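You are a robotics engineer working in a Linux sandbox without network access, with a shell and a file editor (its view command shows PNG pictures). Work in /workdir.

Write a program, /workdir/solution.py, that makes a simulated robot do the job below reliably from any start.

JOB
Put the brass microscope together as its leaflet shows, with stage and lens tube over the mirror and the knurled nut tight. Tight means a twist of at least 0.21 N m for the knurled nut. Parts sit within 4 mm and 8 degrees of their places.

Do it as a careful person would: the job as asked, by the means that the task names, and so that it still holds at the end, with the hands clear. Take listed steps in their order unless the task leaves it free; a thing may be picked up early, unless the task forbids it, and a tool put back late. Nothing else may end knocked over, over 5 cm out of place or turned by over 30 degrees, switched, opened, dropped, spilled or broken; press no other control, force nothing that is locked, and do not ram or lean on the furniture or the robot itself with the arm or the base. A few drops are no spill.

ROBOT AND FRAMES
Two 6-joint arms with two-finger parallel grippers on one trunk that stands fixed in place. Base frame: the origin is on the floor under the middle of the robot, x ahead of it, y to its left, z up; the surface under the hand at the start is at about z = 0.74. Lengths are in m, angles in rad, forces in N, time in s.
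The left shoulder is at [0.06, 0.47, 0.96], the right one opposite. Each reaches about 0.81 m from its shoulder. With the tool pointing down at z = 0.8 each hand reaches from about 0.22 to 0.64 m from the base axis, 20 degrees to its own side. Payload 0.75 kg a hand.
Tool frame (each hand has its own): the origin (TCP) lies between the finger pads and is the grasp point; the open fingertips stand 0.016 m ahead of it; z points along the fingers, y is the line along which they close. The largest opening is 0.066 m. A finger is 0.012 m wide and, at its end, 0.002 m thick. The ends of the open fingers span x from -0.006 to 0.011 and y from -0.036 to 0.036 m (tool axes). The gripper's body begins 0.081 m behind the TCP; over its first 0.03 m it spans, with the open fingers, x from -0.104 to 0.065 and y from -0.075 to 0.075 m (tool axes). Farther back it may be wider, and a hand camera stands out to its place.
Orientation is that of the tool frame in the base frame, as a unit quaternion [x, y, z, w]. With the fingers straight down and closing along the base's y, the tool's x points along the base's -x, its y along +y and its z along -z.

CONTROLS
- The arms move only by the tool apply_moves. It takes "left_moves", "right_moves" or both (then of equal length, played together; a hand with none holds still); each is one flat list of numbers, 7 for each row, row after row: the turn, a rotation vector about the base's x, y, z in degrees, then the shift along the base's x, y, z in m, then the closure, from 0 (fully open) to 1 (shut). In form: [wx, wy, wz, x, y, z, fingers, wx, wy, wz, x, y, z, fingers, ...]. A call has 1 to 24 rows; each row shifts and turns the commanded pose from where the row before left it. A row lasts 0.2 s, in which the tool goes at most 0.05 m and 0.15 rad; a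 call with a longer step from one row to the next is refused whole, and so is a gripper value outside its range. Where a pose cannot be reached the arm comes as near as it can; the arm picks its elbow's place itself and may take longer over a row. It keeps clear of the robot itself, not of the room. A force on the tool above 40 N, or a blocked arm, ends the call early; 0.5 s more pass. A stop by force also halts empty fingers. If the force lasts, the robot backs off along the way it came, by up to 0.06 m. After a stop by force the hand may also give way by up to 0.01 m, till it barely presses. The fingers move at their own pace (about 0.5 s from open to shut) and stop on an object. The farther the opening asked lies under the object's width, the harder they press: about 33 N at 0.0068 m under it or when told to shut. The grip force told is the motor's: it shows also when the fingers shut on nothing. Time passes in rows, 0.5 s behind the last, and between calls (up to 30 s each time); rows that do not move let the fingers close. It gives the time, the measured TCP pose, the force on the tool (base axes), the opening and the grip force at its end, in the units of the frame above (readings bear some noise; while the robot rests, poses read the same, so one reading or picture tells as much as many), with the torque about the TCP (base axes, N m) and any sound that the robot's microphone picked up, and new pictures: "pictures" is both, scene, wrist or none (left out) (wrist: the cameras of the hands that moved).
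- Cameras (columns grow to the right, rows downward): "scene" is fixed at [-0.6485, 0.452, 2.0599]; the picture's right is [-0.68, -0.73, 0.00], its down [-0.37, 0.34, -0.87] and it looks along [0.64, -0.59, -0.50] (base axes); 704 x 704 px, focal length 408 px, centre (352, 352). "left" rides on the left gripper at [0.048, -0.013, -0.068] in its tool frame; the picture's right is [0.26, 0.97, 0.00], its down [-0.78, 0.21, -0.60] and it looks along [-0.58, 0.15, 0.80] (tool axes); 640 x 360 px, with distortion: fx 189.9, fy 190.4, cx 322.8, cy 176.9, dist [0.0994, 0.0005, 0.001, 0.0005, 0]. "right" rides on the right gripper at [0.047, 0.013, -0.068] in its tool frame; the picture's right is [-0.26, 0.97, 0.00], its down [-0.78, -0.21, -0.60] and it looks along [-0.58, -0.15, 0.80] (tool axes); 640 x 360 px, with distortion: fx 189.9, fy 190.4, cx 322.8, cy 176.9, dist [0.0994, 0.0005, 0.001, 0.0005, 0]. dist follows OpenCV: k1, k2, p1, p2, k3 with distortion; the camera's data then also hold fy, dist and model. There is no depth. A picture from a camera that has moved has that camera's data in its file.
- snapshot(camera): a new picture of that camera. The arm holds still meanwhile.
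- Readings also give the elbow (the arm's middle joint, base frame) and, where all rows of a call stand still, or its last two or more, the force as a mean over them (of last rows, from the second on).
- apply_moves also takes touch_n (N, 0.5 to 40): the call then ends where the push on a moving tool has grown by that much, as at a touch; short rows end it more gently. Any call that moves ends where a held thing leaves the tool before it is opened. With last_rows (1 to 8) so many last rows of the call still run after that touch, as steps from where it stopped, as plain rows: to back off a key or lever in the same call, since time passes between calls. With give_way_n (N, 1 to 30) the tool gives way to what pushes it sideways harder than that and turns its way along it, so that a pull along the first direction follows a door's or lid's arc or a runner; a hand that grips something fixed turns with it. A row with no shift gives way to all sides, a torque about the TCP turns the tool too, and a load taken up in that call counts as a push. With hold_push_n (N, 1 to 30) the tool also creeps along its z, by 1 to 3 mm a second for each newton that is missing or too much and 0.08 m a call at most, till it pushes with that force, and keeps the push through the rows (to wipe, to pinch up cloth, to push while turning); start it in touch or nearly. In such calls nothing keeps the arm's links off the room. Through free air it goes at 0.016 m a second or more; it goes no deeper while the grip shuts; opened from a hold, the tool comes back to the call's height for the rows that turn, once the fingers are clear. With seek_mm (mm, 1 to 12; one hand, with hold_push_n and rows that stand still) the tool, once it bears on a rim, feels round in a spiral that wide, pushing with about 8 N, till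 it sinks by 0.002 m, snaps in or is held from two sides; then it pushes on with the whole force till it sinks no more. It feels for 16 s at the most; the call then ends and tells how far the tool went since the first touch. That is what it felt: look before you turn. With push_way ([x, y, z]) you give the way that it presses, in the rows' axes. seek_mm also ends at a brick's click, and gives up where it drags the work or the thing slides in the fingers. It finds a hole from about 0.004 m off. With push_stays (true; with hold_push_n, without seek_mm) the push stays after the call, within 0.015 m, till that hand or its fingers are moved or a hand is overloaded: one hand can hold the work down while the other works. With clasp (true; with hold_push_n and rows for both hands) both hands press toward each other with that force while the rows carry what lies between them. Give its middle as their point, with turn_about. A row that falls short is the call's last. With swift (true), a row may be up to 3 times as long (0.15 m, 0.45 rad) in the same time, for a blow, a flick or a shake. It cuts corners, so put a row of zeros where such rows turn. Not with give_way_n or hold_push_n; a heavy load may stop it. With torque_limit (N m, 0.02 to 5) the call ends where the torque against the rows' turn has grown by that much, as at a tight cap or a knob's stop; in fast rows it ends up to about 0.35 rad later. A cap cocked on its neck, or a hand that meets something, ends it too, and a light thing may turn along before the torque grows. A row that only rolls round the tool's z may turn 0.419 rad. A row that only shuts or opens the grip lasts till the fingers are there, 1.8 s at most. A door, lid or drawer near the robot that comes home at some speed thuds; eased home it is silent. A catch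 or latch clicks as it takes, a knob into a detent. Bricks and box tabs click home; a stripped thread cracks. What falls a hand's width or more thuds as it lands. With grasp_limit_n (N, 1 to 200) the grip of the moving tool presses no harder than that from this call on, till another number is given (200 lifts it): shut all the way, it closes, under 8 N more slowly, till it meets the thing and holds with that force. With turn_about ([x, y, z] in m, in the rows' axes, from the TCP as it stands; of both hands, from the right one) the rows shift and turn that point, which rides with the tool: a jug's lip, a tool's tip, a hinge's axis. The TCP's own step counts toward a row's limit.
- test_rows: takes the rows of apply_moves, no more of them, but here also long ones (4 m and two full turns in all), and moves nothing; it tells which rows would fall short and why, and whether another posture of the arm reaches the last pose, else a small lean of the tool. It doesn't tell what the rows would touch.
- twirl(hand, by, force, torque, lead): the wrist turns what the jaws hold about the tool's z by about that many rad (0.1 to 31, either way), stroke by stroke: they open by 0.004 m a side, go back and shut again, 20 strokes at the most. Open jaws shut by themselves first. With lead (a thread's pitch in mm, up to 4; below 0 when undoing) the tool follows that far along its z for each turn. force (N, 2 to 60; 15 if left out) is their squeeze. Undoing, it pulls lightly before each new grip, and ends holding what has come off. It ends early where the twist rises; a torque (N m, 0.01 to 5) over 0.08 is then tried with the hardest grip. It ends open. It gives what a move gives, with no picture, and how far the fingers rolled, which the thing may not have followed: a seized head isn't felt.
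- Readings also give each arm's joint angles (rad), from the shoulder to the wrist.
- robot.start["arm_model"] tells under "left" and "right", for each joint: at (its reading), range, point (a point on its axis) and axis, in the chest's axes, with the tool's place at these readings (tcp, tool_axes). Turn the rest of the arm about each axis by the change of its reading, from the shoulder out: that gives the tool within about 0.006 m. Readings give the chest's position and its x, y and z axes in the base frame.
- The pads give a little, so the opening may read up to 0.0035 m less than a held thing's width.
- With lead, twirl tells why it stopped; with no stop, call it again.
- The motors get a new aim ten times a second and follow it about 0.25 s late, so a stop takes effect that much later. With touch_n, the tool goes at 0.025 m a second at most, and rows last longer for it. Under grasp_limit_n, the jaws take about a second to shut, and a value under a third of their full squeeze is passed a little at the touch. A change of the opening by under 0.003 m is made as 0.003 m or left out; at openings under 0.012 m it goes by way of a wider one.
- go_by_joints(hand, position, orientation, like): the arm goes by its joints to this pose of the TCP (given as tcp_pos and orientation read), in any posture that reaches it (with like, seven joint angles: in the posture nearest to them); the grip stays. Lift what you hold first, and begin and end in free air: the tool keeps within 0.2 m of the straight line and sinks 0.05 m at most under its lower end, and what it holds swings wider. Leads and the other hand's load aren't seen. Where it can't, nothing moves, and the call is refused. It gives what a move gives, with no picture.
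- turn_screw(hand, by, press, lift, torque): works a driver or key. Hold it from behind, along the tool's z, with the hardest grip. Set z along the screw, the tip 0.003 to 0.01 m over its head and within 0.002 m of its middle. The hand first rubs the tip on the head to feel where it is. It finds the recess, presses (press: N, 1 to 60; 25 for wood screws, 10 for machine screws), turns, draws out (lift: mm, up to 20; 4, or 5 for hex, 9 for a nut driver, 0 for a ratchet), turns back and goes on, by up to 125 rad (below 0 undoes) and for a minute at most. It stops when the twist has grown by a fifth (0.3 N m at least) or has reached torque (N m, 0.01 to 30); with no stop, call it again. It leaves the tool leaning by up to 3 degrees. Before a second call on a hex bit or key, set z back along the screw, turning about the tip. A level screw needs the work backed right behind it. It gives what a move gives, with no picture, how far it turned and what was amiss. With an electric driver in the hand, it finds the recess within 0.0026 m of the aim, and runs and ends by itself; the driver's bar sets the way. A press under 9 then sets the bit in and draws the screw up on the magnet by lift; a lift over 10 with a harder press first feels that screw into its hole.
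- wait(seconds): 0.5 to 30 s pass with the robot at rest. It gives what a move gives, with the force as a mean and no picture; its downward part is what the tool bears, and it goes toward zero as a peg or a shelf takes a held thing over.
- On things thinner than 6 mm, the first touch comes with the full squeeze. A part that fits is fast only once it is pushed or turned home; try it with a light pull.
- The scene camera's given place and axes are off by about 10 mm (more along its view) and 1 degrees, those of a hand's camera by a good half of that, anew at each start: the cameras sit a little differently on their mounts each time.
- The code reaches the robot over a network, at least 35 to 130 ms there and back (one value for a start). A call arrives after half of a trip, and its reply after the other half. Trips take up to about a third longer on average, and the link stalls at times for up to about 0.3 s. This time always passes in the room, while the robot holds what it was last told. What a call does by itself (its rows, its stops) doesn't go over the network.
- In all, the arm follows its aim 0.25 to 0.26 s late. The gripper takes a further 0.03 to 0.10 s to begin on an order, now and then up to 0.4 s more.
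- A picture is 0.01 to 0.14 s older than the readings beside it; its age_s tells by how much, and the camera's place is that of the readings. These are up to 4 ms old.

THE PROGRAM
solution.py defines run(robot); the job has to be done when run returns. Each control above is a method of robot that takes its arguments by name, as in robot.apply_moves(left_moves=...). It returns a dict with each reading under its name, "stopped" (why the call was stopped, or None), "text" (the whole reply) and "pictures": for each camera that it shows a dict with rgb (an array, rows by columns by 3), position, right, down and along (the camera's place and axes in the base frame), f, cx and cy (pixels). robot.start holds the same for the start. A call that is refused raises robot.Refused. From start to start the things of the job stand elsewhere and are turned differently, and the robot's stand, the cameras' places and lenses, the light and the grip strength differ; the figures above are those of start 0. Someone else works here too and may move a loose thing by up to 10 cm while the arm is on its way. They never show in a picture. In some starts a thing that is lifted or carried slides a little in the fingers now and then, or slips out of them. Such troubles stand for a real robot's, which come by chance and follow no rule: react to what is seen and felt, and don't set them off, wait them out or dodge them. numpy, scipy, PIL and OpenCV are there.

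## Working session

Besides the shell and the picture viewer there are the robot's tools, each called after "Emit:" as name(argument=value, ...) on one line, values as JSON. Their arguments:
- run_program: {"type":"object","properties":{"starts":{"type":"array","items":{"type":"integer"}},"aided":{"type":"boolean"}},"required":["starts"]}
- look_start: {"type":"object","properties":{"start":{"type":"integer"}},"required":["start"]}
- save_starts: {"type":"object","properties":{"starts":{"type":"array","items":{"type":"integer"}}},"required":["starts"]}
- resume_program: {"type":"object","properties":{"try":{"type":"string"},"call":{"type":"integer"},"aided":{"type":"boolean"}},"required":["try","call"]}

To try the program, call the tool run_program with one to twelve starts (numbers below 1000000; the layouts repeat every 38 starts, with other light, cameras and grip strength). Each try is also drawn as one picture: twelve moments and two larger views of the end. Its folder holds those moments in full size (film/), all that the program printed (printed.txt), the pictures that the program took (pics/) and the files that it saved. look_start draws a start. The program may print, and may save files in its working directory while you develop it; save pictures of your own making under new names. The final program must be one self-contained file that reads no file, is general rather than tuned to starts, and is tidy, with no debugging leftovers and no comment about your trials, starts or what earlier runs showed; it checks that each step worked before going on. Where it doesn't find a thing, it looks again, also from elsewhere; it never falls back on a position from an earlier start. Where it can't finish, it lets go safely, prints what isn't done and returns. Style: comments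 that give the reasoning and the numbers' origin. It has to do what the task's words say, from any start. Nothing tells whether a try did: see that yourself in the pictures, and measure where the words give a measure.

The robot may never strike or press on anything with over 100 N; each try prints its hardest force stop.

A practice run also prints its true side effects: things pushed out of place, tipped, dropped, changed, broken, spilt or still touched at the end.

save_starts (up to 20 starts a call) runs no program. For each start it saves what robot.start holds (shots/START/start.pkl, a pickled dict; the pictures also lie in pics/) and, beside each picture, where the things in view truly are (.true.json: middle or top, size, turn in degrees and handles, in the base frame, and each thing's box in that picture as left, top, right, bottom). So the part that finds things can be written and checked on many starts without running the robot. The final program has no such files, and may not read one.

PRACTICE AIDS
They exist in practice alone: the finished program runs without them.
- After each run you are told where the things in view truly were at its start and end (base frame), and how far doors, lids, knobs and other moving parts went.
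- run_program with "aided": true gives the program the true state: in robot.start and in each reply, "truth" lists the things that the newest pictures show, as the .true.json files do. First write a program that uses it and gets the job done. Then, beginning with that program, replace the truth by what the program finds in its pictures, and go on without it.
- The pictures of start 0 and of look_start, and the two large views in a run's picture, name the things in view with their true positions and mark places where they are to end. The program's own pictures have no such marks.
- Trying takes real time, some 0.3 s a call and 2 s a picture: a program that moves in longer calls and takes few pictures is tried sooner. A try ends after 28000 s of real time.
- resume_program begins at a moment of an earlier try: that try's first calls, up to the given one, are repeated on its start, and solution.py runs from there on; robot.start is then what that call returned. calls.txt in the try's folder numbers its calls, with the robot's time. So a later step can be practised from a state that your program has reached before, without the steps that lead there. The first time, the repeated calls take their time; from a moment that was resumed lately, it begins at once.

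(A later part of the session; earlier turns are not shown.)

View /workdir/pics/m1.png

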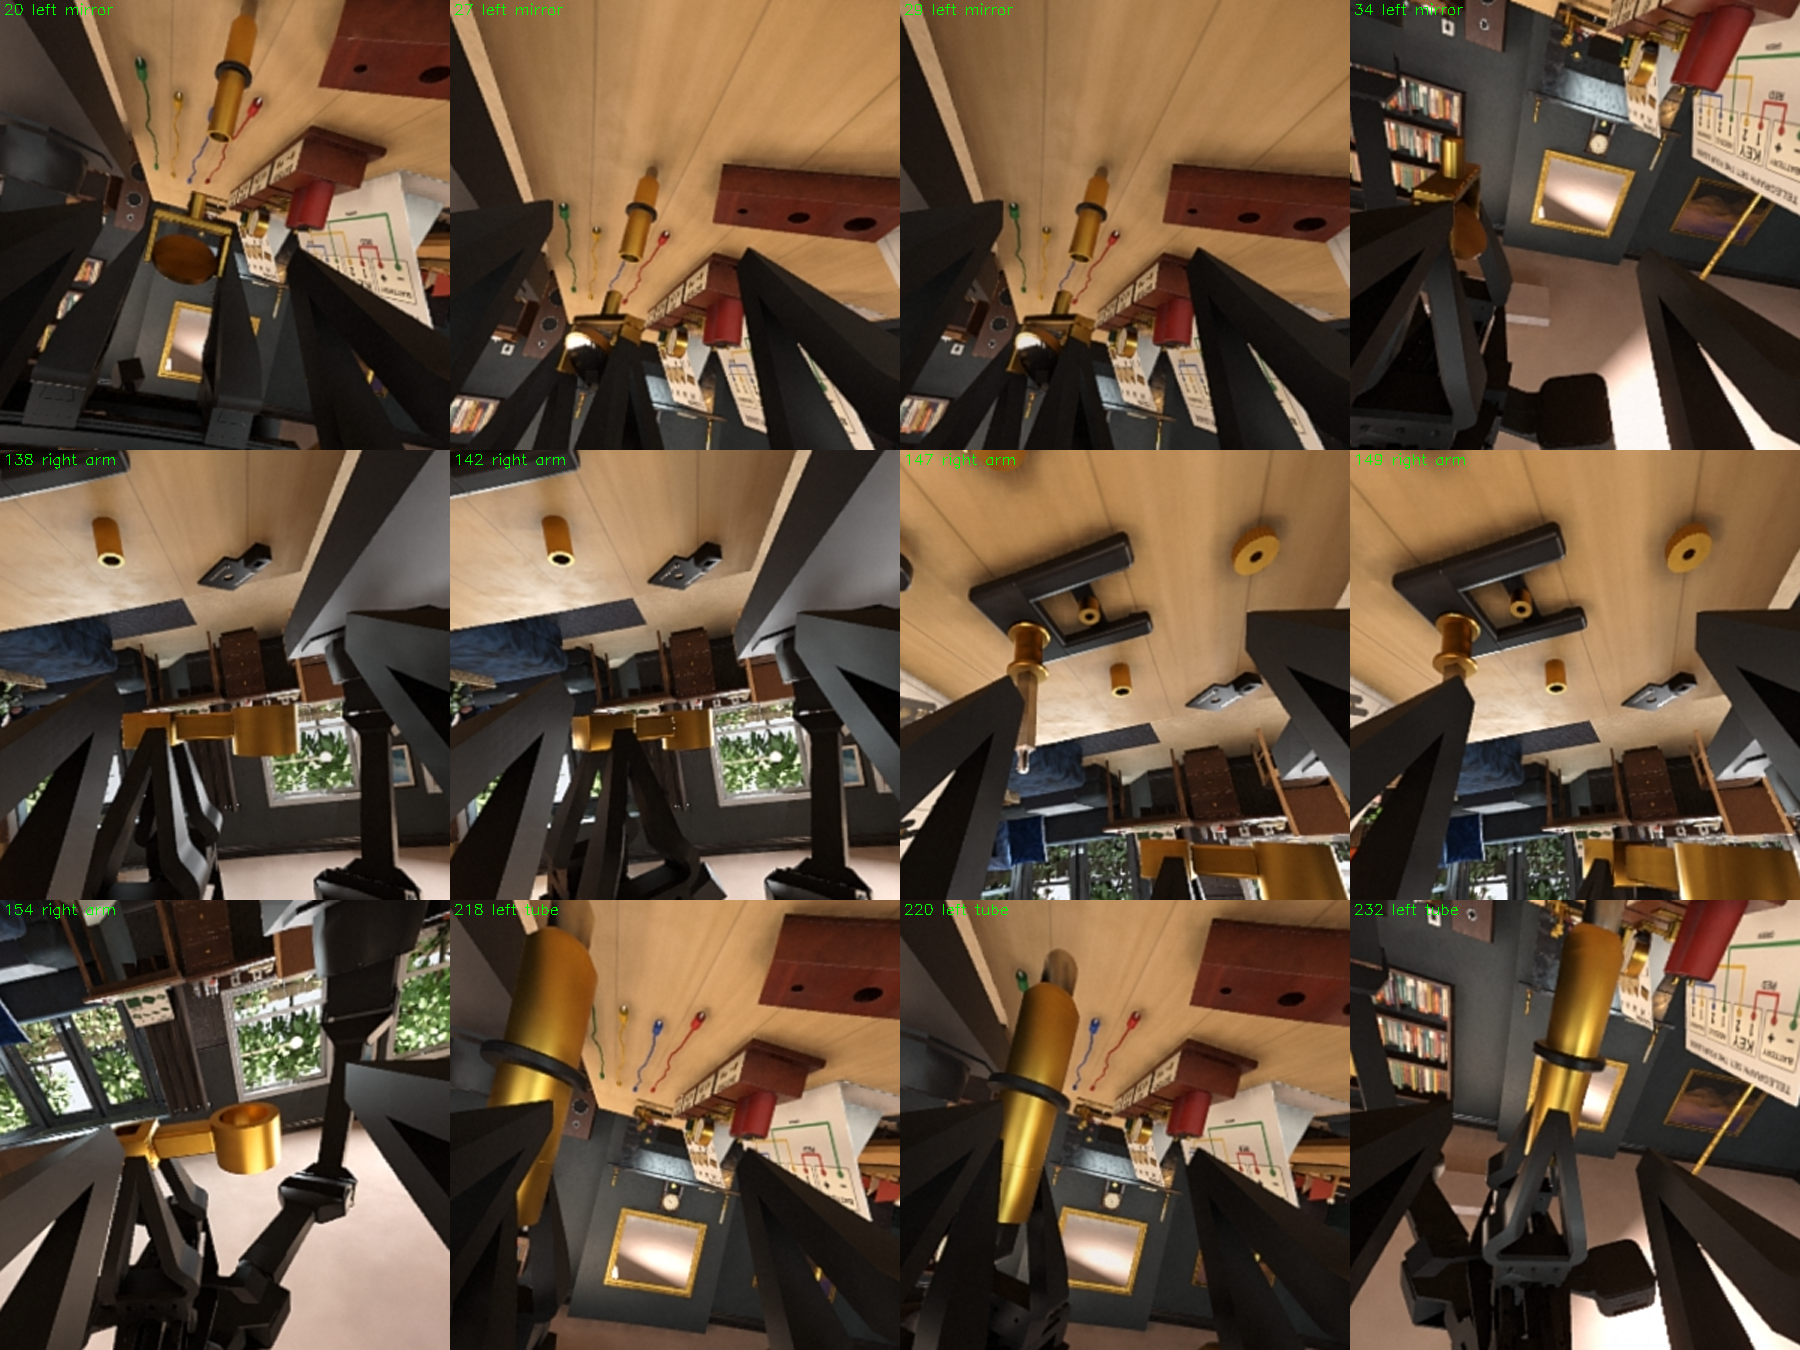

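```bash
cd /workdir; ls; ls dev src runs; cat /tmp/bundle.out | tail -40; cat dev/Pnew.json
```

```text
dev
pics
runs
shots
solution.py
src
start0
dev:
P.json
Pnew.json
bundle.py
crops.py
dims.py
e1.py
e2.py
e3.py
e4.py
env.py
kin.py
layouts.py
lib0.py
lib1.py
logpics.py
models.py
mont.py

runs:
002_start1
004_start0
005_start0
006_start0
007_start2
008_start13
008_start22
008_start8

src:
a_math.py
b_solid.py
c_view.py
284
0 14s {'finger': 0.3, 'foot': 0.56, 'stage': 0.39, 'column': 0.35, 'arm': 0.41, 'nut': 0.37, 'tube': 0.33, 'eyepiece': 0.42, 'mirror': 0.43, 'block': 0.42}
1 13s {'finger': 0.38, 'foot': 0.55, 'stage': 0.5, 'column': 0.58, 'arm': 0.52, 'nut': 0.59, 'tube': 0.45, 'eyepiece': 0.53, 'mirror': 0.5, 'block': 0.59}
2 16s {'finger': 0.43, 'foot': 0.55, 'stage': 0.58, 'column': 0.7, 'arm': 0.61, 'nut': 0.74, 'tube': 0.55, 'eyepiece': 0.6, 'mirror': 0.54, 'block': 0.65}
3 18s {'finger': 0.49, 'foot': 0.58, 'stage': 0.63, 'column': 0.74, 'arm': 0.65, 'nut': 0.8, 'tube': 0.6, 'eyepiece': 0.65, 'mirror': 0.57, 'block': 0.67}
4 16s {'finger': 0.55, 'foot': 0.6, 'stage': 0.65, 'column': 0.76, 'arm': 0.67, 'nut': 0.81, 'tube': 0.62, 'eyepiece': 0.67, 'mirror': 0.58, 'block': 0.67}
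5 16s {'finger': 0.59, 'foot': 0.61, 'stage': 0.66, 'column': 0.77, 'arm': 0.68, 'nut': 0.82, 'tube': 0.63, 'eyepiece': 0.69, 'mirror': 0.59, 'block': 0.68}
6 16s {'finger': 0.61, 'foot': 0.61, 'stage': 0.67, 'column': 0.77, 'arm': 0.68, 'nut': 0.83, 'tube': 0.64, 'eyepiece': 0.7, 'mirror': 0.6, 'block': 0.68}
7 18s {'finger': 0.63, 'foot': 0.62, 'stage': 0.68, 'column': 0.77, 'arm': 0.69, 'nut': 0.83, 'tube': 0.64, 'eyepiece': 0.7, 'mirror': 0.6, 'block': 0.69}
8 17s {'finger': 0.64, 'foot': 0.62, 'stage': 0.68, 'column': 0.78, 'arm': 0.69, 'nut': 0.83, 'tube': 0.64, 'eyepiece': 0.71, 'mirror': 0.61, 'block': 0.69}
9 18s {'finger': 0.65, 'foot': 0.62, 'stage': 0.68, 'column': 0.78, 'arm': 0.69, 'nut': 0.83, 'tube': 0.64, 'eyepiece': 0.72, 'mirror': 0.61, 'block': 0.69}
10 18s {'finger': 0.65, 'foot': 0.62, 'stage': 0.68, 'column': 0.78, 'arm': 0.69, 'nut': 0.83, 'tube': 0.64, 'eyepiece': 0.71, 'mirror': 0.61, 'block': 0.69}
11 18s {'finger': 0.66, 'foot': 0.62, 'stage': 0.68, 'column': 0.78, 'arm': 0.69, 'nut': 0.84, 'tube': 0.64, 'eyepiece': 0.72, 'mirror': 0.61, 'block': 0.69}
('006', 'right') dq [ 0.   0.  -0.3 -0.4 -0.1 -1.5] m [-0.1 -0.4 -0.4  0.4  0.7  1.3] f [ 0.03  0.01 -0.02 -0.12  0.01] [-0.02]
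('006', 'left') dq [-0.4 -0.  -0.   0.1  0.5  0.6] m [-0.8 -1.1  0.8  8.8  4.9  4.3] f [ 0.33 -0.02  0.18  0.03 -0.04] [-0.12]
('007', 'right') dq [ 1.   1.3 -1.1 -2.7 -0.2  0.2] m [-0.5  0.4 -1.  -3.   0.8  7.8] f [ 0.21 -0.    0.07  0.09 -0.  ] [-0.04]
('007', 'left') dq [-1.8 -0.5  0.4  4.7  0.4 -3.4] m [-0.1  0.5 -0.   4.  -2.4 -5.6] f [ 0.1  -0.01 -0.01  0.16 -0.01] [-0.08]
('008_start22', 'right') dq [ 1.4 -1.   1.5 -1.1 -3.8  2.7] m [-0.7  0.5 -0.1 -1.1 -0.1 -2.9] f [ 0.03  0.03  0.09 -0.15 -0.02] [-0.04]
('008_start22', 'left') dq [ 0.5 -0.9  1.1  0.5 -2.4 -0.8] m [ -0.1   0.5  -0.3  -2.2  -0.5 -12.9] f [-0.04  0.04 -0.14 -0.09 -0.01] [-0.05]
('008_start13', 'right') dq [-0.5 -0.2  0.5  2.6 -1.2 -1.5] m [-0.1 -0.2 -0.2 -1.5 -0.5  4.9] f [-0.04  0.02  0.04 -0.04 -0.01] [-0.16]
('008_start13', 'left') dq [-0.3  0.4 -0.4 -0.   1.   1.4] m [ -0.2  -0.3  -0.    0.    0.1 -11.6] f [ 0.07  0.   -0.13 -0.18  0.01] [-0.12]
('008_start8', 'right') dq [ 1.   0.6 -0.5 -2.3  0.1 -2.5] m [ -0.1  -0.6   0.2   1.3   0.6 -10.5] f [-0.02  0.04 -0.04 -0.01 -0.01] [-0.07]
('008_start8', 'left') dq [-0.9 -0.6  0.7  2.5 -0.4  2.8] m [-0.3 -0.  -0.1  0.  -2.6  0.5] f [ 0.03  0.03 -0.12 -0.09 -0.01] [-0.16]
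transient [0.26 0.21 0.12 1.1  1.   0.78]
 finger=dict(xf=8.16,xb=-1.89,zt=15.24,t=1.81,kx=17.45,ky=19.27,kin=2.5,bx=-16.85,bin=3.97,by=12,cx=40,cz=-58,cin=4,cout=26,ex=26,ez=-40),
 foot=dict(fb=8.83,fc=5.86,hfil=4.19,hfb=7.97,hfc=5.3,hh=16.86,hw=49.71,back=-24.12,front=110.29,w=50,h=18.89,heel=22.73,pw=27.18,fil=7.99,bx=60,bw=8.78,bh=4.81,sd=17.77,sh=19.49,si=6.82,fd=35.85,fh=20.8,pd=23.04,cd=33.53,c0=60.13,c1=62.82,ps=11.89,p1=130.67,p2=132.58,td=7.49,t1=147.71,t2=148.5),
 stage=dict(hs=25.55,hh=17.85,hi=12.23,nw=13.08,nh=4.29,x0=24.1,x1=91.97,w=35,ph=4.48,hd=15.3,hx=60.23,cy=24.08,cw=2.45,c0=35.44,c1=74.12,ch=5.55),
 column=dict(d=24.79,h=34.31,i=17.2),
 arm=dict(hs=25.49,hh=17.66,hi=12.25,bw=6.58,b0=2.57,b1=14.88,rx=59.97,rd=33.81,ri=23.92,rh=24.02),
 nut=dict(d=29.63,h=15,i=7.91,h0=4.34,bd=16),
 tube=dict(d=23.36,i=18.77,h=111,cd=32.99,c0=56.41,c1=60.83,n0=16.13,n1=19.92,nd=16.69,od=12.2),
 eyepiece=dict(d=26.29,h=32.33,c0=20.59,bd=17.58,ld=9.91),
 mirror=dict(pd=6.5,b0=14,b1=15,w=19.29,t=2,s=5.65,sh=38.34,cz=32.64,dd=32.94,dt=4.13,tilt=40.12,gd=30.07),
 block=dict(l=85,w=30,h=33.49,x1=56.08,d1=9.96,x2=-0.03,d2=19.81,x3=-55.06,d3=24.88),
{"finger": {"xf": 8.16, "xb": -1.89, "zt": 15.24, "t": 1.81, "kx": 17.45, "ky": 19.27, "kin": 2.5, "bx": -16.85, "bin": 3.97, "by": 12, "cx": 40, "cz": -58, "cin": 4, "cout": 26, "ex": 26, "ez": -40}, "foot": {"fb": 8.83, "fc": 5.86, "hfil": 4.19, "hfb": 7.97, "hfc": 5.3, "hh": 16.86, "hw": 49.71, "back": -24.12, "front": 110.29, "w": 50, "h": 18.89, "heel": 22.73, "pw": 27.18, "fil": 7.99, "bx": 60.0, "bw": 8.78, "bh": 4.81, "sd": 17.77, "sh": 19.49, "si": 6.82, "fd": 35.85, "fh": 20.8, "pd": 23.04, "cd": 33.53, "c0": 60.13, "c1": 62.82, "ps": 11.89, "p1": 130.67, "p2": 132.58, "td": 7.49, "t1": 147.71, "t2": 148.5}, "stage": {"hs":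 25.55, "hh": 17.85, "hi": 12.23, "nw": 13.08, "nh": 4.29, "x0": 24.1, "x1": 91.97, "w": 35, "ph": 4.48, "hd": 15.3, "hx": 60.23, "cy": 24.08, "cw": 2.45, "c0": 35.44, "c1": 74.12, "ch": 5.55}, "column": {"d": 24.79, "h": 34.31, "i": 17.2}, "arm": {"hs": 25.49, "hh": 17.66, "hi": 12.25, "bw": 6.58, "b0": 2.57, "b1": 14.88, "rx": 59.97, "rd": 33.81, "ri": 23.92, "rh": 24.02}, "nut": {"d": 29.63, "h": 15, "i": 7.91, "h0": 4.34, "bd": 16}, "tube": {"d": 23.36, "i": 18.77, "h": 111, "cd": 32.99, "c0": 56.41, "c1": 60.83, "n0": 16.13, "n1": 19.92, "nd": 16.69, "od": 12.2}, "eyepiece": {"d": 26.29, "h": 32.33, "c0": 20.59, "bd": 17.58, "ld": 9.91}, "mirror": {"pd": 6.5, "b0": 14, "b1": 15.0, "w": 19.29, "t": 2, "s": 5.65, "sh": 38.34, "cz": 32.64, "dd": 32.94, "dt": 4.13, "tilt": 40.12, "gd": 30.07}, "block": {"l": 85, "w": 30, "h": 33.49, "x1": 56.08, "d1": 9.96, "x2": -0.03, "d2": 19.81, "x3": -55.06, "d3": 24.88}}
```

```bash
cd /workdir; cat src/a_math.py src/b_solid.py src/c_view.py
```

```text
import cv2
import numpy as np
from scipy import ndimage
from scipy.spatial import ConvexHull
from scipy.spatial.transform import Rotation

MM = 1e-3
DEG = np.pi / 180
UP = np.array([0.0, 0.0, 1.0])


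# ------------------------------------------------------------------ poses
# A pose is a 4 x 4 matrix. A small change of a pose is six numbers in the
# pose's own frame: a rotation vector, then a shift.

def rot(x=0.0, y=0.0, z=0.0):
    return cv2.Rodrigues(np.array([x, y, z], float))[0]


def rotvec(matrix):
    return Rotation.from_matrix(matrix[..., :3, :3]).as_rotvec()


def pose(turn=None, at=(0, 0, 0)):
    out = np.eye(4)
    if turn is not None:
        out[:3, :3] = turn
    out[:3, 3] = at
    return out


def shift(x=0.0, y=0.0, z=0.0):
    return pose(at=(x, y, z))


def inv(p):
    return pose(p[:3, :3].T, -p[:3, :3].T @ p[:3, 3])


def apply(p, points):
    return np.asarray(points) @ p[:3, :3].T + p[:3, 3]


def changed(p, change):
    return p @ pose(rot(*change[:3]), change[3:])


def change_from(a, b):
    step = inv(a) @ b
    return np.r_[rotvec(step), step[:3, 3]]


def carry_change(p):
    """The matrix that takes a change in frame a to frame b, for p = a as seen from b."""
    turn = p[:3, :3]
    return np.block([[turn, np.zeros((3, 3))], [np.cross(p[:3, 3], turn.T).T, turn]])


def spread(turn, move):
    """Covariance of a pose from standard deviations, each one number or three."""
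    return np.diag(np.r_[np.broadcast_to(turn, 3), np.broadcast_to(move, 3)] ** 2)


def heading(p):
    return np.arctan2(p[1, 0], p[0, 0])


def wrap(angle):
    return (angle + np.pi) % (2 * np.pi) - np.pi


def norm(v):
    return np.linalg.norm(v, axis=-1)


# ------------------------------------------------------------------ solids
WOOD, BRASS, BLACK, STEEL, RED, SHADE, ANY = range(7)


class Hull:
    """A convex shape: its planes, and its edges with the normals of the two faces at each."""

    def __init__(self, points):
        self.points = np.asarray(points, float)
        hull = ConvexHull(self.points)
        self.planes = hull.equations[np.unique(hull.equations.round(6), axis=0, return_index=True)[1]]
        face, side = np.nonzero(hull.neighbors > np.arange(len(hull.neighbors))[:, None])
        normals = np.stack([hull.equations[face, :3], hull.equations[hull.neighbors[face, side], :3]], 1)
        bend = (normals[:, 0] * normals[:, 1]).sum(1)
        real = bend < 1 - 1e-7
        self.ends = np.c_[hull.simplices[face, (side + 1) % 3], hull.simplices[face, (side + 2) % 3]][real]
        self.normals = normals[real]
        self.sharp = bend[real] < np.cos(35 * DEG)

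    def span(self, origin, rays, margin=0.0):
        """Where each ray enters and leaves the shape, and the normals there."""
        slope = rays @ self.planes[:, :3].T
        slope[np.abs(slope) < 1e-9] = 1e-9
        t = (margin - self.planes[:, :3] @ origin - self.planes[:, 3]) / slope
        enter, leave = np.where(slope < 0, t, -np.inf), np.where(slope > 0, t, np.inf)
        return enter.max(1), leave.min(1), self.planes[enter.argmax(1), :3], self.planes[leave.argmin(1), :3]


class Solid:
    """A convex piece of one material, with a convex hole if it has one. Points are in mm."""

    def __init__(self, stuff, points, hole=None):
        self.stuff = stuff
        self.hull = Hull(np.asarray(points) * MM)
        self.hole = None if hole is None else Hull(np.asarray(hole) * MM)
        self.middle = (self.hull.points.min(0) + self.hull.points.max(0)) / 2
        self.radius = norm(self.hull.points - self.middle).max()

    def cast(self, origin, rays):
        """For the unit rays that hit: their numbers, the distance, the normal and the material."""
        towards = self.middle - origin
        near = np.nonzero(towards @ towards - (rays @ towards) ** 2 < self.radius ** 2)[0]
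        enter, leave, normal, _ = self.hull.span(origin, rays[near])
        stuff = np.full(len(near), self.stuff)
        if self.hole is not None:
            first, last, _, wall = self.hole.span(origin, rays[near], 1e-5)
            inside = (first < enter) & (last > enter)
            enter = np.where(inside, last, enter)
            normal[inside], stuff[inside] = -wall[inside], SHADE
        hit = (enter < leave) & (enter > 0)
        return near[hit], enter[hit], normal[hit], stuff[hit]


def box(x, y, z, fillet=0.0):
    if not fillet:
        return np.array([(a, b, c) for a in x for b in y for c in z], float)
    core = box(*[(low + fillet, high - fillet) for low, high in (x, y, z)])
    steps = np.linspace(0, np.pi / 2, 4)
    ball = np.array([(np.cos(a) * np.cos(b), np.sin(a) * np.cos(b), np.sin(b)) for a in steps for b in steps])
    outward = np.sign(core - core.mean(0))
    return (core[:, None] + fillet * outward[:, None] * ball).reshape(-1, 3)


def lathe(*profile, x=0.0):
    """A round shape about an upright axis at x, from (diameter, height) pairs."""
    angle = np.arange(24) * np.pi / 12
    # 0.503: a polygon of 24 sides with the circle's mean radius.
    return np.vstack([np.c_[x + 0.503 * d * np.cos(angle), 0.503 * d * np.sin(angle), np.full(24, z)]
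                      for d, z in profile])


def drum(diameter, low, high, x=0.0):
    return lathe((diameter, low), (diameter, high), x=x)


def square(side, low, high):
    return box((-side / 2, side / 2), (-side / 2, side / 2), (low, high))


def cast(things, rays):
    """What the camera's rays meet first among things, a list of (solids, pose in the camera)."""
    depth = np.full(len(rays), np.inf)
    normal = np.zeros((len(rays), 3))
    stuff = np.full(len(rays), WOOD)
    owner = np.full(len(rays), -1)
    for number, (solids, place) in enumerate(things):
        origin, local = inv(place)[:3, 3], rays @ place[:3, :3]
        for solid in solids:
            which, far, facing, material = solid.cast(origin, local)
            first = far < depth[which]
            which = which[first]
            depth[which], stuff[which], owner[which] = far[first], material[first], number
            normal[which] = facing[first] @ place[:3, :3].T
    return depth, normal, stuff, owner


# ------------------------------------------------------------------ pictures
# How each material looks, with the colours divided by the table's: mean and
# spread of the brightness, then of the yellowness (red minus blue).
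LOOKS = np.array([
    (0.95, 0.25, 0.00, 0.08),   # WOOD
    (0.65, 0.30, 0.42, 0.18),   # BRASS
    (0.28, 0.25, -0.12, 0.15),  # BLACK
    (0.80, 0.50, -0.12, 0.25),  # STEEL
    (0.42, 0.15, 0.08, 0.10),   # RED
    (0.20, 0.20, 0.10, 0.18),   # SHADE: the inside of a hole
    (0.70, 0.60, 0.00, 0.35),   # ANY
])


class View:
    """One picture of a hand camera, with its lens model."""

    def __init__(self, picture):
        self.rgb = picture["rgb"]
        self.focal = np.array([picture["f"], picture.get("fy", picture["f"])])
        self.centre = np.array([picture["cx"], picture["cy"]]) - 0.5
        self.dist = np.asarray(picture.get("dist", np.zeros(5)), float)
        self.size = np.array(self.rgb.shape[1::-1])
        self.hidden = np.zeros(self.rgb.shape[:2], np.uint8)
        self.set_wood(self.wood_colour())

    def wood_colour(self):
        """The table is the commonest light orange colour in the picture."""
        rgb = self.rgb[::4, ::4].reshape(-1, 3).astype(np.float32) + 1
        warmth = np.log(rgb[:, 0] / rgb[:, 2])
        wood = (warmth > 0.3) & (warmth < 0.95) & (rgb[:, 1] > 70) & (rgb[:, 1] > 0.68 * rgb[:, 0])
        return np.median(rgb[wood], 0) if wood.sum() > 200 else np.array([190.0, 150.0, 105.0])

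    def set_wood(self, colour):
        red, green, blue = cv2.split(self.rgb.astype(np.float32) / np.float32(colour))
        self.looks = cv2.merge([(red + green + blue) / 3, red - blue, red - green])

    def project(self, points):
        k1, k2, p1, p2, k3 = self.dist
        x, y = (points[..., i] / np.maximum(points[..., 2], 1e-3) for i in (0, 1))
        r2 = np.minimum(x * x + y * y, 9.0)
        grow = 1 + r2 * (k1 + r2 * (k2 + r2 * k3))
        bent = np.stack([x * grow + 2 * p1 * x * y + p2 * (r2 + 2 * x * x),
                         y * grow + 2 * p2 * x * y + p1 * (r2 + 2 * y * y)], -1)
        return bent * self.focal + self.centre

    def rays(self, pixels):
        flat = (np.asarray(pixels, float) - self.centre) / self.focal
        guess = np.c_[flat / np.sqrt(1 + self.dist[0] * (flat ** 2).sum(1, keepdims=True)), np.ones(len(flat))]
        for _ in range(5):
            slope = 1 + 2.5 * self.dist[0] * (guess[:, :2] ** 2).sum(1, keepdims=True)
            guess[:, :2] += (pixels - self.project(guess)) / self.focal / slope
        return guess / norm(guess)[:, None]

    def inside(self, pixels, margin=2):
        return ((pixels > margin) & (pixels < self.size - 1 - margin)).all(-1)

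    def free(self, pixels):
        """Whether these pixels lie in the picture and clear of the fingers."""
        spot = np.clip(np.rint(pixels), 0, self.size - 1).astype(int)
        return self.inside(pixels) & (self.hidden[spot[..., 1], spot[..., 0]] == 0)

    def sample(self, pixels):
        pixels = np.ascontiguousarray(pixels, np.float32)
        return cv2.remap(self.looks, pixels, None, cv2.INTER_CUBIC, borderMode=cv2.BORDER_REPLICATE)

    def cover(self, solids, place):
        """The mask of the pixels that these solids cover."""
        mask = np.zeros_like(self.hidden)
        for solid in solids:
            ends = apply(place, solid.hull.points)[solid.hull.ends]
            along = np.linspace(0, 1, 6)[:, None, None]
            points = (ends[:, 0] * along + ends[:, 1] * (1 - along)).reshape(-1, 3)
            points = points[points[:, 2] > 2 * MM]
            if len(points) > 2:
                # Straight lines bend in the picture, so take the outline before the lens.
                ring = cv2.convexHull(np.float32(points[:, :2] / points[:, 2:]))[:, 0]
                ring = np.linspace(ring, np.roll(ring, -1, 0), 16, axis=1).reshape(-1, 2)
                outline = self.project(np.c_[np.clip(ring, -20, 20), np.ones(len(ring))])
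                cv2.fillPoly(mask, [np.rint(outline).astype(np.int32)], 1)
        return mask


class Outline:
    """Points on those edges of a model that should show in a view, about `spacing` pixels apart."""

    def __init__(self, view, solids, place, others=(), spacing=2.0, behind=WOOD, creases=True):
        eye = inv(place)[:3, 3]
        starts, ends, tags = [], [], []
        for number, solid in enumerate(solids):
            for is_hole, hull in enumerate((solid.hull, solid.hole)):
                if hull is not None:
                    a, b = hull.points[hull.ends[:, 0]], hull.points[hull.ends[:, 1]]
                    front = np.einsum("ijk,ik->ij", hull.normals, eye - a) > 0
                    shows = hull.sharp if is_hole else (front[:, 0] != front[:, 1]) | (front.all(1) & hull.sharp)
                    starts.append(a[shows])
                    ends.append(b[shows])
                    tags.append(np.c_[np.full((shows.sum(), 2), (number, is_hole)), hull.ends[shows]])
        starts, ends = np.vstack(starts), np.vstack(ends)
        # Fine steps along every edge first, then thinned to an even spacing in the picture.
        count = np.ceil(norm(ends - starts) / (0.6 * MM)).astype(int)
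        edge = np.repeat(np.arange(len(count)), count)
        part = (np.arange(len(edge)) - (np.cumsum(count) - count)[edge] + 0.5) / count[edge]
        step = (ends - starts)[edge] / count[edge, None]
        points = starts[edge] + (ends - starts)[edge] * part[:, None]
        seen = apply(place, points)
        pixels = view.project(seen)
        tangent = view.project(apply(place, points + step)) - pixels
        shown = (seen[:, 2] > 10 * MM) & view.inside(pixels) & (norm(tangent) > 1e-3)
        keep = np.nonzero(np.diff(np.cumsum(norm(tangent) * shown) // spacing, prepend=0) > 0)[0]
        self.whole = len(keep)
        keep = keep[view.free(pixels[keep])]
        pixels, tangent = pixels[keep], tangent[keep] / norm(tangent[keep])[:, None]
        across = np.c_[-tangent[:, 1], tangent[:, 0]]
        # One ray at the edge tells whether it is in sight, one to each side what meets there.
        rays = view.rays(np.vstack([pixels, pixels - across, pixels + across]))
        depth, normal, stuff, owner = (a.reshape(3, len(keep), *a.shape[1:])
                                       for a in cast([(solids, place), *others], rays))
        stuff[owner < 0] = behind
        far = norm(seen[keep])
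        clear = (depth[0] > far - 0.7 * MM) & ~((owner[1:] > 0) & (depth[1:] < far - 2 * MM)).any(0)
        with np.errstate(invalid="ignore"):
            jump = np.abs(depth[1] - depth[2]) > 4 * MM + 0.03 * far
        crease = ((normal[1] * normal[2]).sum(1) < 0.8) | jump
        differs = stuff[1] != stuff[2]
        good = clear & (differs | crease & creases) & (owner[1:] == 0).any(0)
        self.points, self.pixels, self.across = points[keep][good], pixels[good], across[good]
        self.stuff = stuff[1:, good]
        # An edge within one material often doesn't show at all.
        self.weight = np.where(differs[good], 1.0, 0.4)
        self.tags, self.part = np.vstack(tags)[edge[keep][good]], part[keep][good]

    def __len__(self):
        return len(self.points)

    def slopes(self, view, place):
        """How far each point moves across its edge (pixels) for a change of the pose."""
        moves = np.concatenate([np.cross(np.eye(3)[:, None], self.points), np.tile(np.eye(3)[:, None], (1, len(self), 1))])
        moved = view.project(apply(place, self.points + 1e-5 * moves)) - self.pixels
        return (moved * self.across).sum(-1).T / 1e-5

    def find_edges(self, view, reach, most=5):
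        """The best edges in the picture across each point: their offsets, and 0..1 for how well they match."""
        offsets = np.arange(-reach - 3, reach + 3.1, 0.5)
        line = self.pixels[:, None] + offsets[:, None] * self.across[:, None]
        along = self.across[:, None, ::-1] * (1, -1)
        looks = sum(view.sample(line + side * along) for side in (-0.8, 0, 0.8))[..., :2] / 3
        slope = ndimage.gaussian_filter1d(looks, 1.2, axis=1, order=1) * 2
        strength = np.hypot(slope[..., 0], 1.5 * slope[..., 1])
        a, b = LOOKS[self.stuff[0], None], LOOKS[self.stuff[1], None]
        rise = np.roll(looks, -4, 1) - np.roll(looks, 4, 1)
        # Blur leaves about 0.8 of the full step within two pixels to each side.
        odd = ((rise - 0.8 * (b - a)[..., ::2]) ** 2 / (a[..., 1::2] ** 2 + b[..., 1::2] ** 2)).sum(-1)
        before, after = np.roll(strength, 1, 1), np.roll(strength, -1, 1)
        peak = (strength > before) & (strength >= after) & (np.abs(offsets) <= reach) & view.free(line)
        match = peak * strength ** 2 / (strength ** 2 + 0.06 ** 2) * np.exp(-0.4 * odd)
        exact = offsets + 0.25 * (after - before) / np.maximum(2 * strength - before - after, 1e-9)
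        best = np.argsort(-match, 1)[:, :most]
        match = np.take_along_axis(match, best, 1)
        return np.where(match > 0, np.take_along_axis(exact, best, 1), 0), match


class Fit:
    """A model's pose in a camera from the edges in the picture, searched round a guess.

    `information` is what the picture alone tells about the pose, `score` the
    share of the outline that lies on matching edges."""
    STRAY = 0.06  # the weight of "this edge isn't there"

    def __init__(self, view, solids, guess, covariance, others=(), behind=WOOD, creases=True, rounds=3):
        self.place, self.score, self.count = guess, 0.0, 0
        self.information = np.zeros((6, 6))
        prior = np.linalg.inv(covariance)
        for number in range(rounds):
            outline = Outline(view, solids, self.place, others, behind=behind, creases=creases)
            if len(outline) < 12:
                self.score = 0.0
                return
            slopes = outline.slopes(view, self.place)
            doubt = np.sqrt(np.einsum("ij,jk,ik->i", slopes, covariance, slopes))
            reach = int(np.clip(2.5 * np.percentile(doubt, 80) + 2, 4, 30 if number == 0 else 8 // number))
            self.offsets, self.match = outline.find_edges(view, reach)
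            self.slopes, self.outline = slopes, outline
            # Errors of the model repeat along an edge: at most about 60 points count as independent.
            self.share = outline.weight / max(2.0, outline.weight.sum() / 60)
            pull = change_from(self.place, guess)
            starts = self.search(covariance, reach) if number == 0 else [np.zeros(6)]
            widths = (2.0, 1.4, 1.0, 0.7) if number == 0 else (1.0, 0.7, 0.5, 0.5)
            step = max((self.climb(start, widths, prior, pull) for start in starts), key=lambda c: c[0])[1]
            self.place = changed(self.place, step)
        self.miss = self.offsets - (slopes @ step)[:, None]
        belief = self.belief(self.miss, 0.5).sum(1)
        self.information = (slopes.T * (belief * self.share)) @ slopes / 0.5 ** 2
        self.hits = (np.minimum(2 * self.match, 1) * np.exp(-0.5 * (self.miss / 0.9) ** 2)).max(1)
        self.score = np.average(self.hits, weights=outline.weight ** 2)
        self.count = len(outline)

    def belief(self, miss, width):
        near = self.match * np.exp(-0.5 * (miss / width) ** 2)
        return near / (near.sum(1, keepdims=True) + self.STRAY)

    def search(self, covariance, reach):
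        """Try many poses from the guess's spread, and return a few good ones that differ."""
        grid = np.arange(-reach - 1, reach + 1.1, 0.5)
        width = max(1.2, reach / 10)
        near = (self.match[..., None] * np.exp(-0.5 * ((self.offsets[..., None] - grid) / width) ** 2)).sum(1)
        gain = np.log1p(near / self.STRAY) * self.share[:, None]
        gain[:, [0, -1]] = 0
        draws = np.random.default_rng(0).normal(size=(2000, 6)) * 1.2
        steps = draws @ np.linalg.cholesky(covariance).T
        moves = steps @ self.slopes.T
        cells = np.clip(np.rint((moves - grid[0]) * 2), 0, len(grid) - 1).astype(int)
        value = gain[np.arange(len(gain)), cells].sum(1) - 0.5 * (draws ** 2).sum(1)
        starts = [np.zeros(6)]
        for _ in range(4):
            best = value.argmax()
            starts.append(steps[best])
            value[np.abs(moves - moves[best]).mean(1) < width] = -np.inf
        return starts

    def climb(self, step, widths, prior, pull):
        for width in np.repeat(widths, 2):
            belief = self.belief(self.offsets - (self.slopes @ step)[:, None], width)
            weighted = self.slopes.T * self.share / width ** 2
            step = np.linalg.solve((weighted * belief.sum(1)) @ self.slopes + prior,
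                                   weighted @ (belief * self.offsets).sum(1) + prior @ pull)
        miss = self.offsets - (self.slopes @ step)[:, None]
        near = (self.match * np.exp(-0.5 * (miss / widths[-1]) ** 2)).sum(1)
        return self.share @ np.log1p(near / self.STRAY) - 0.5 * (step - pull) @ prior @ (step - pull), step
```

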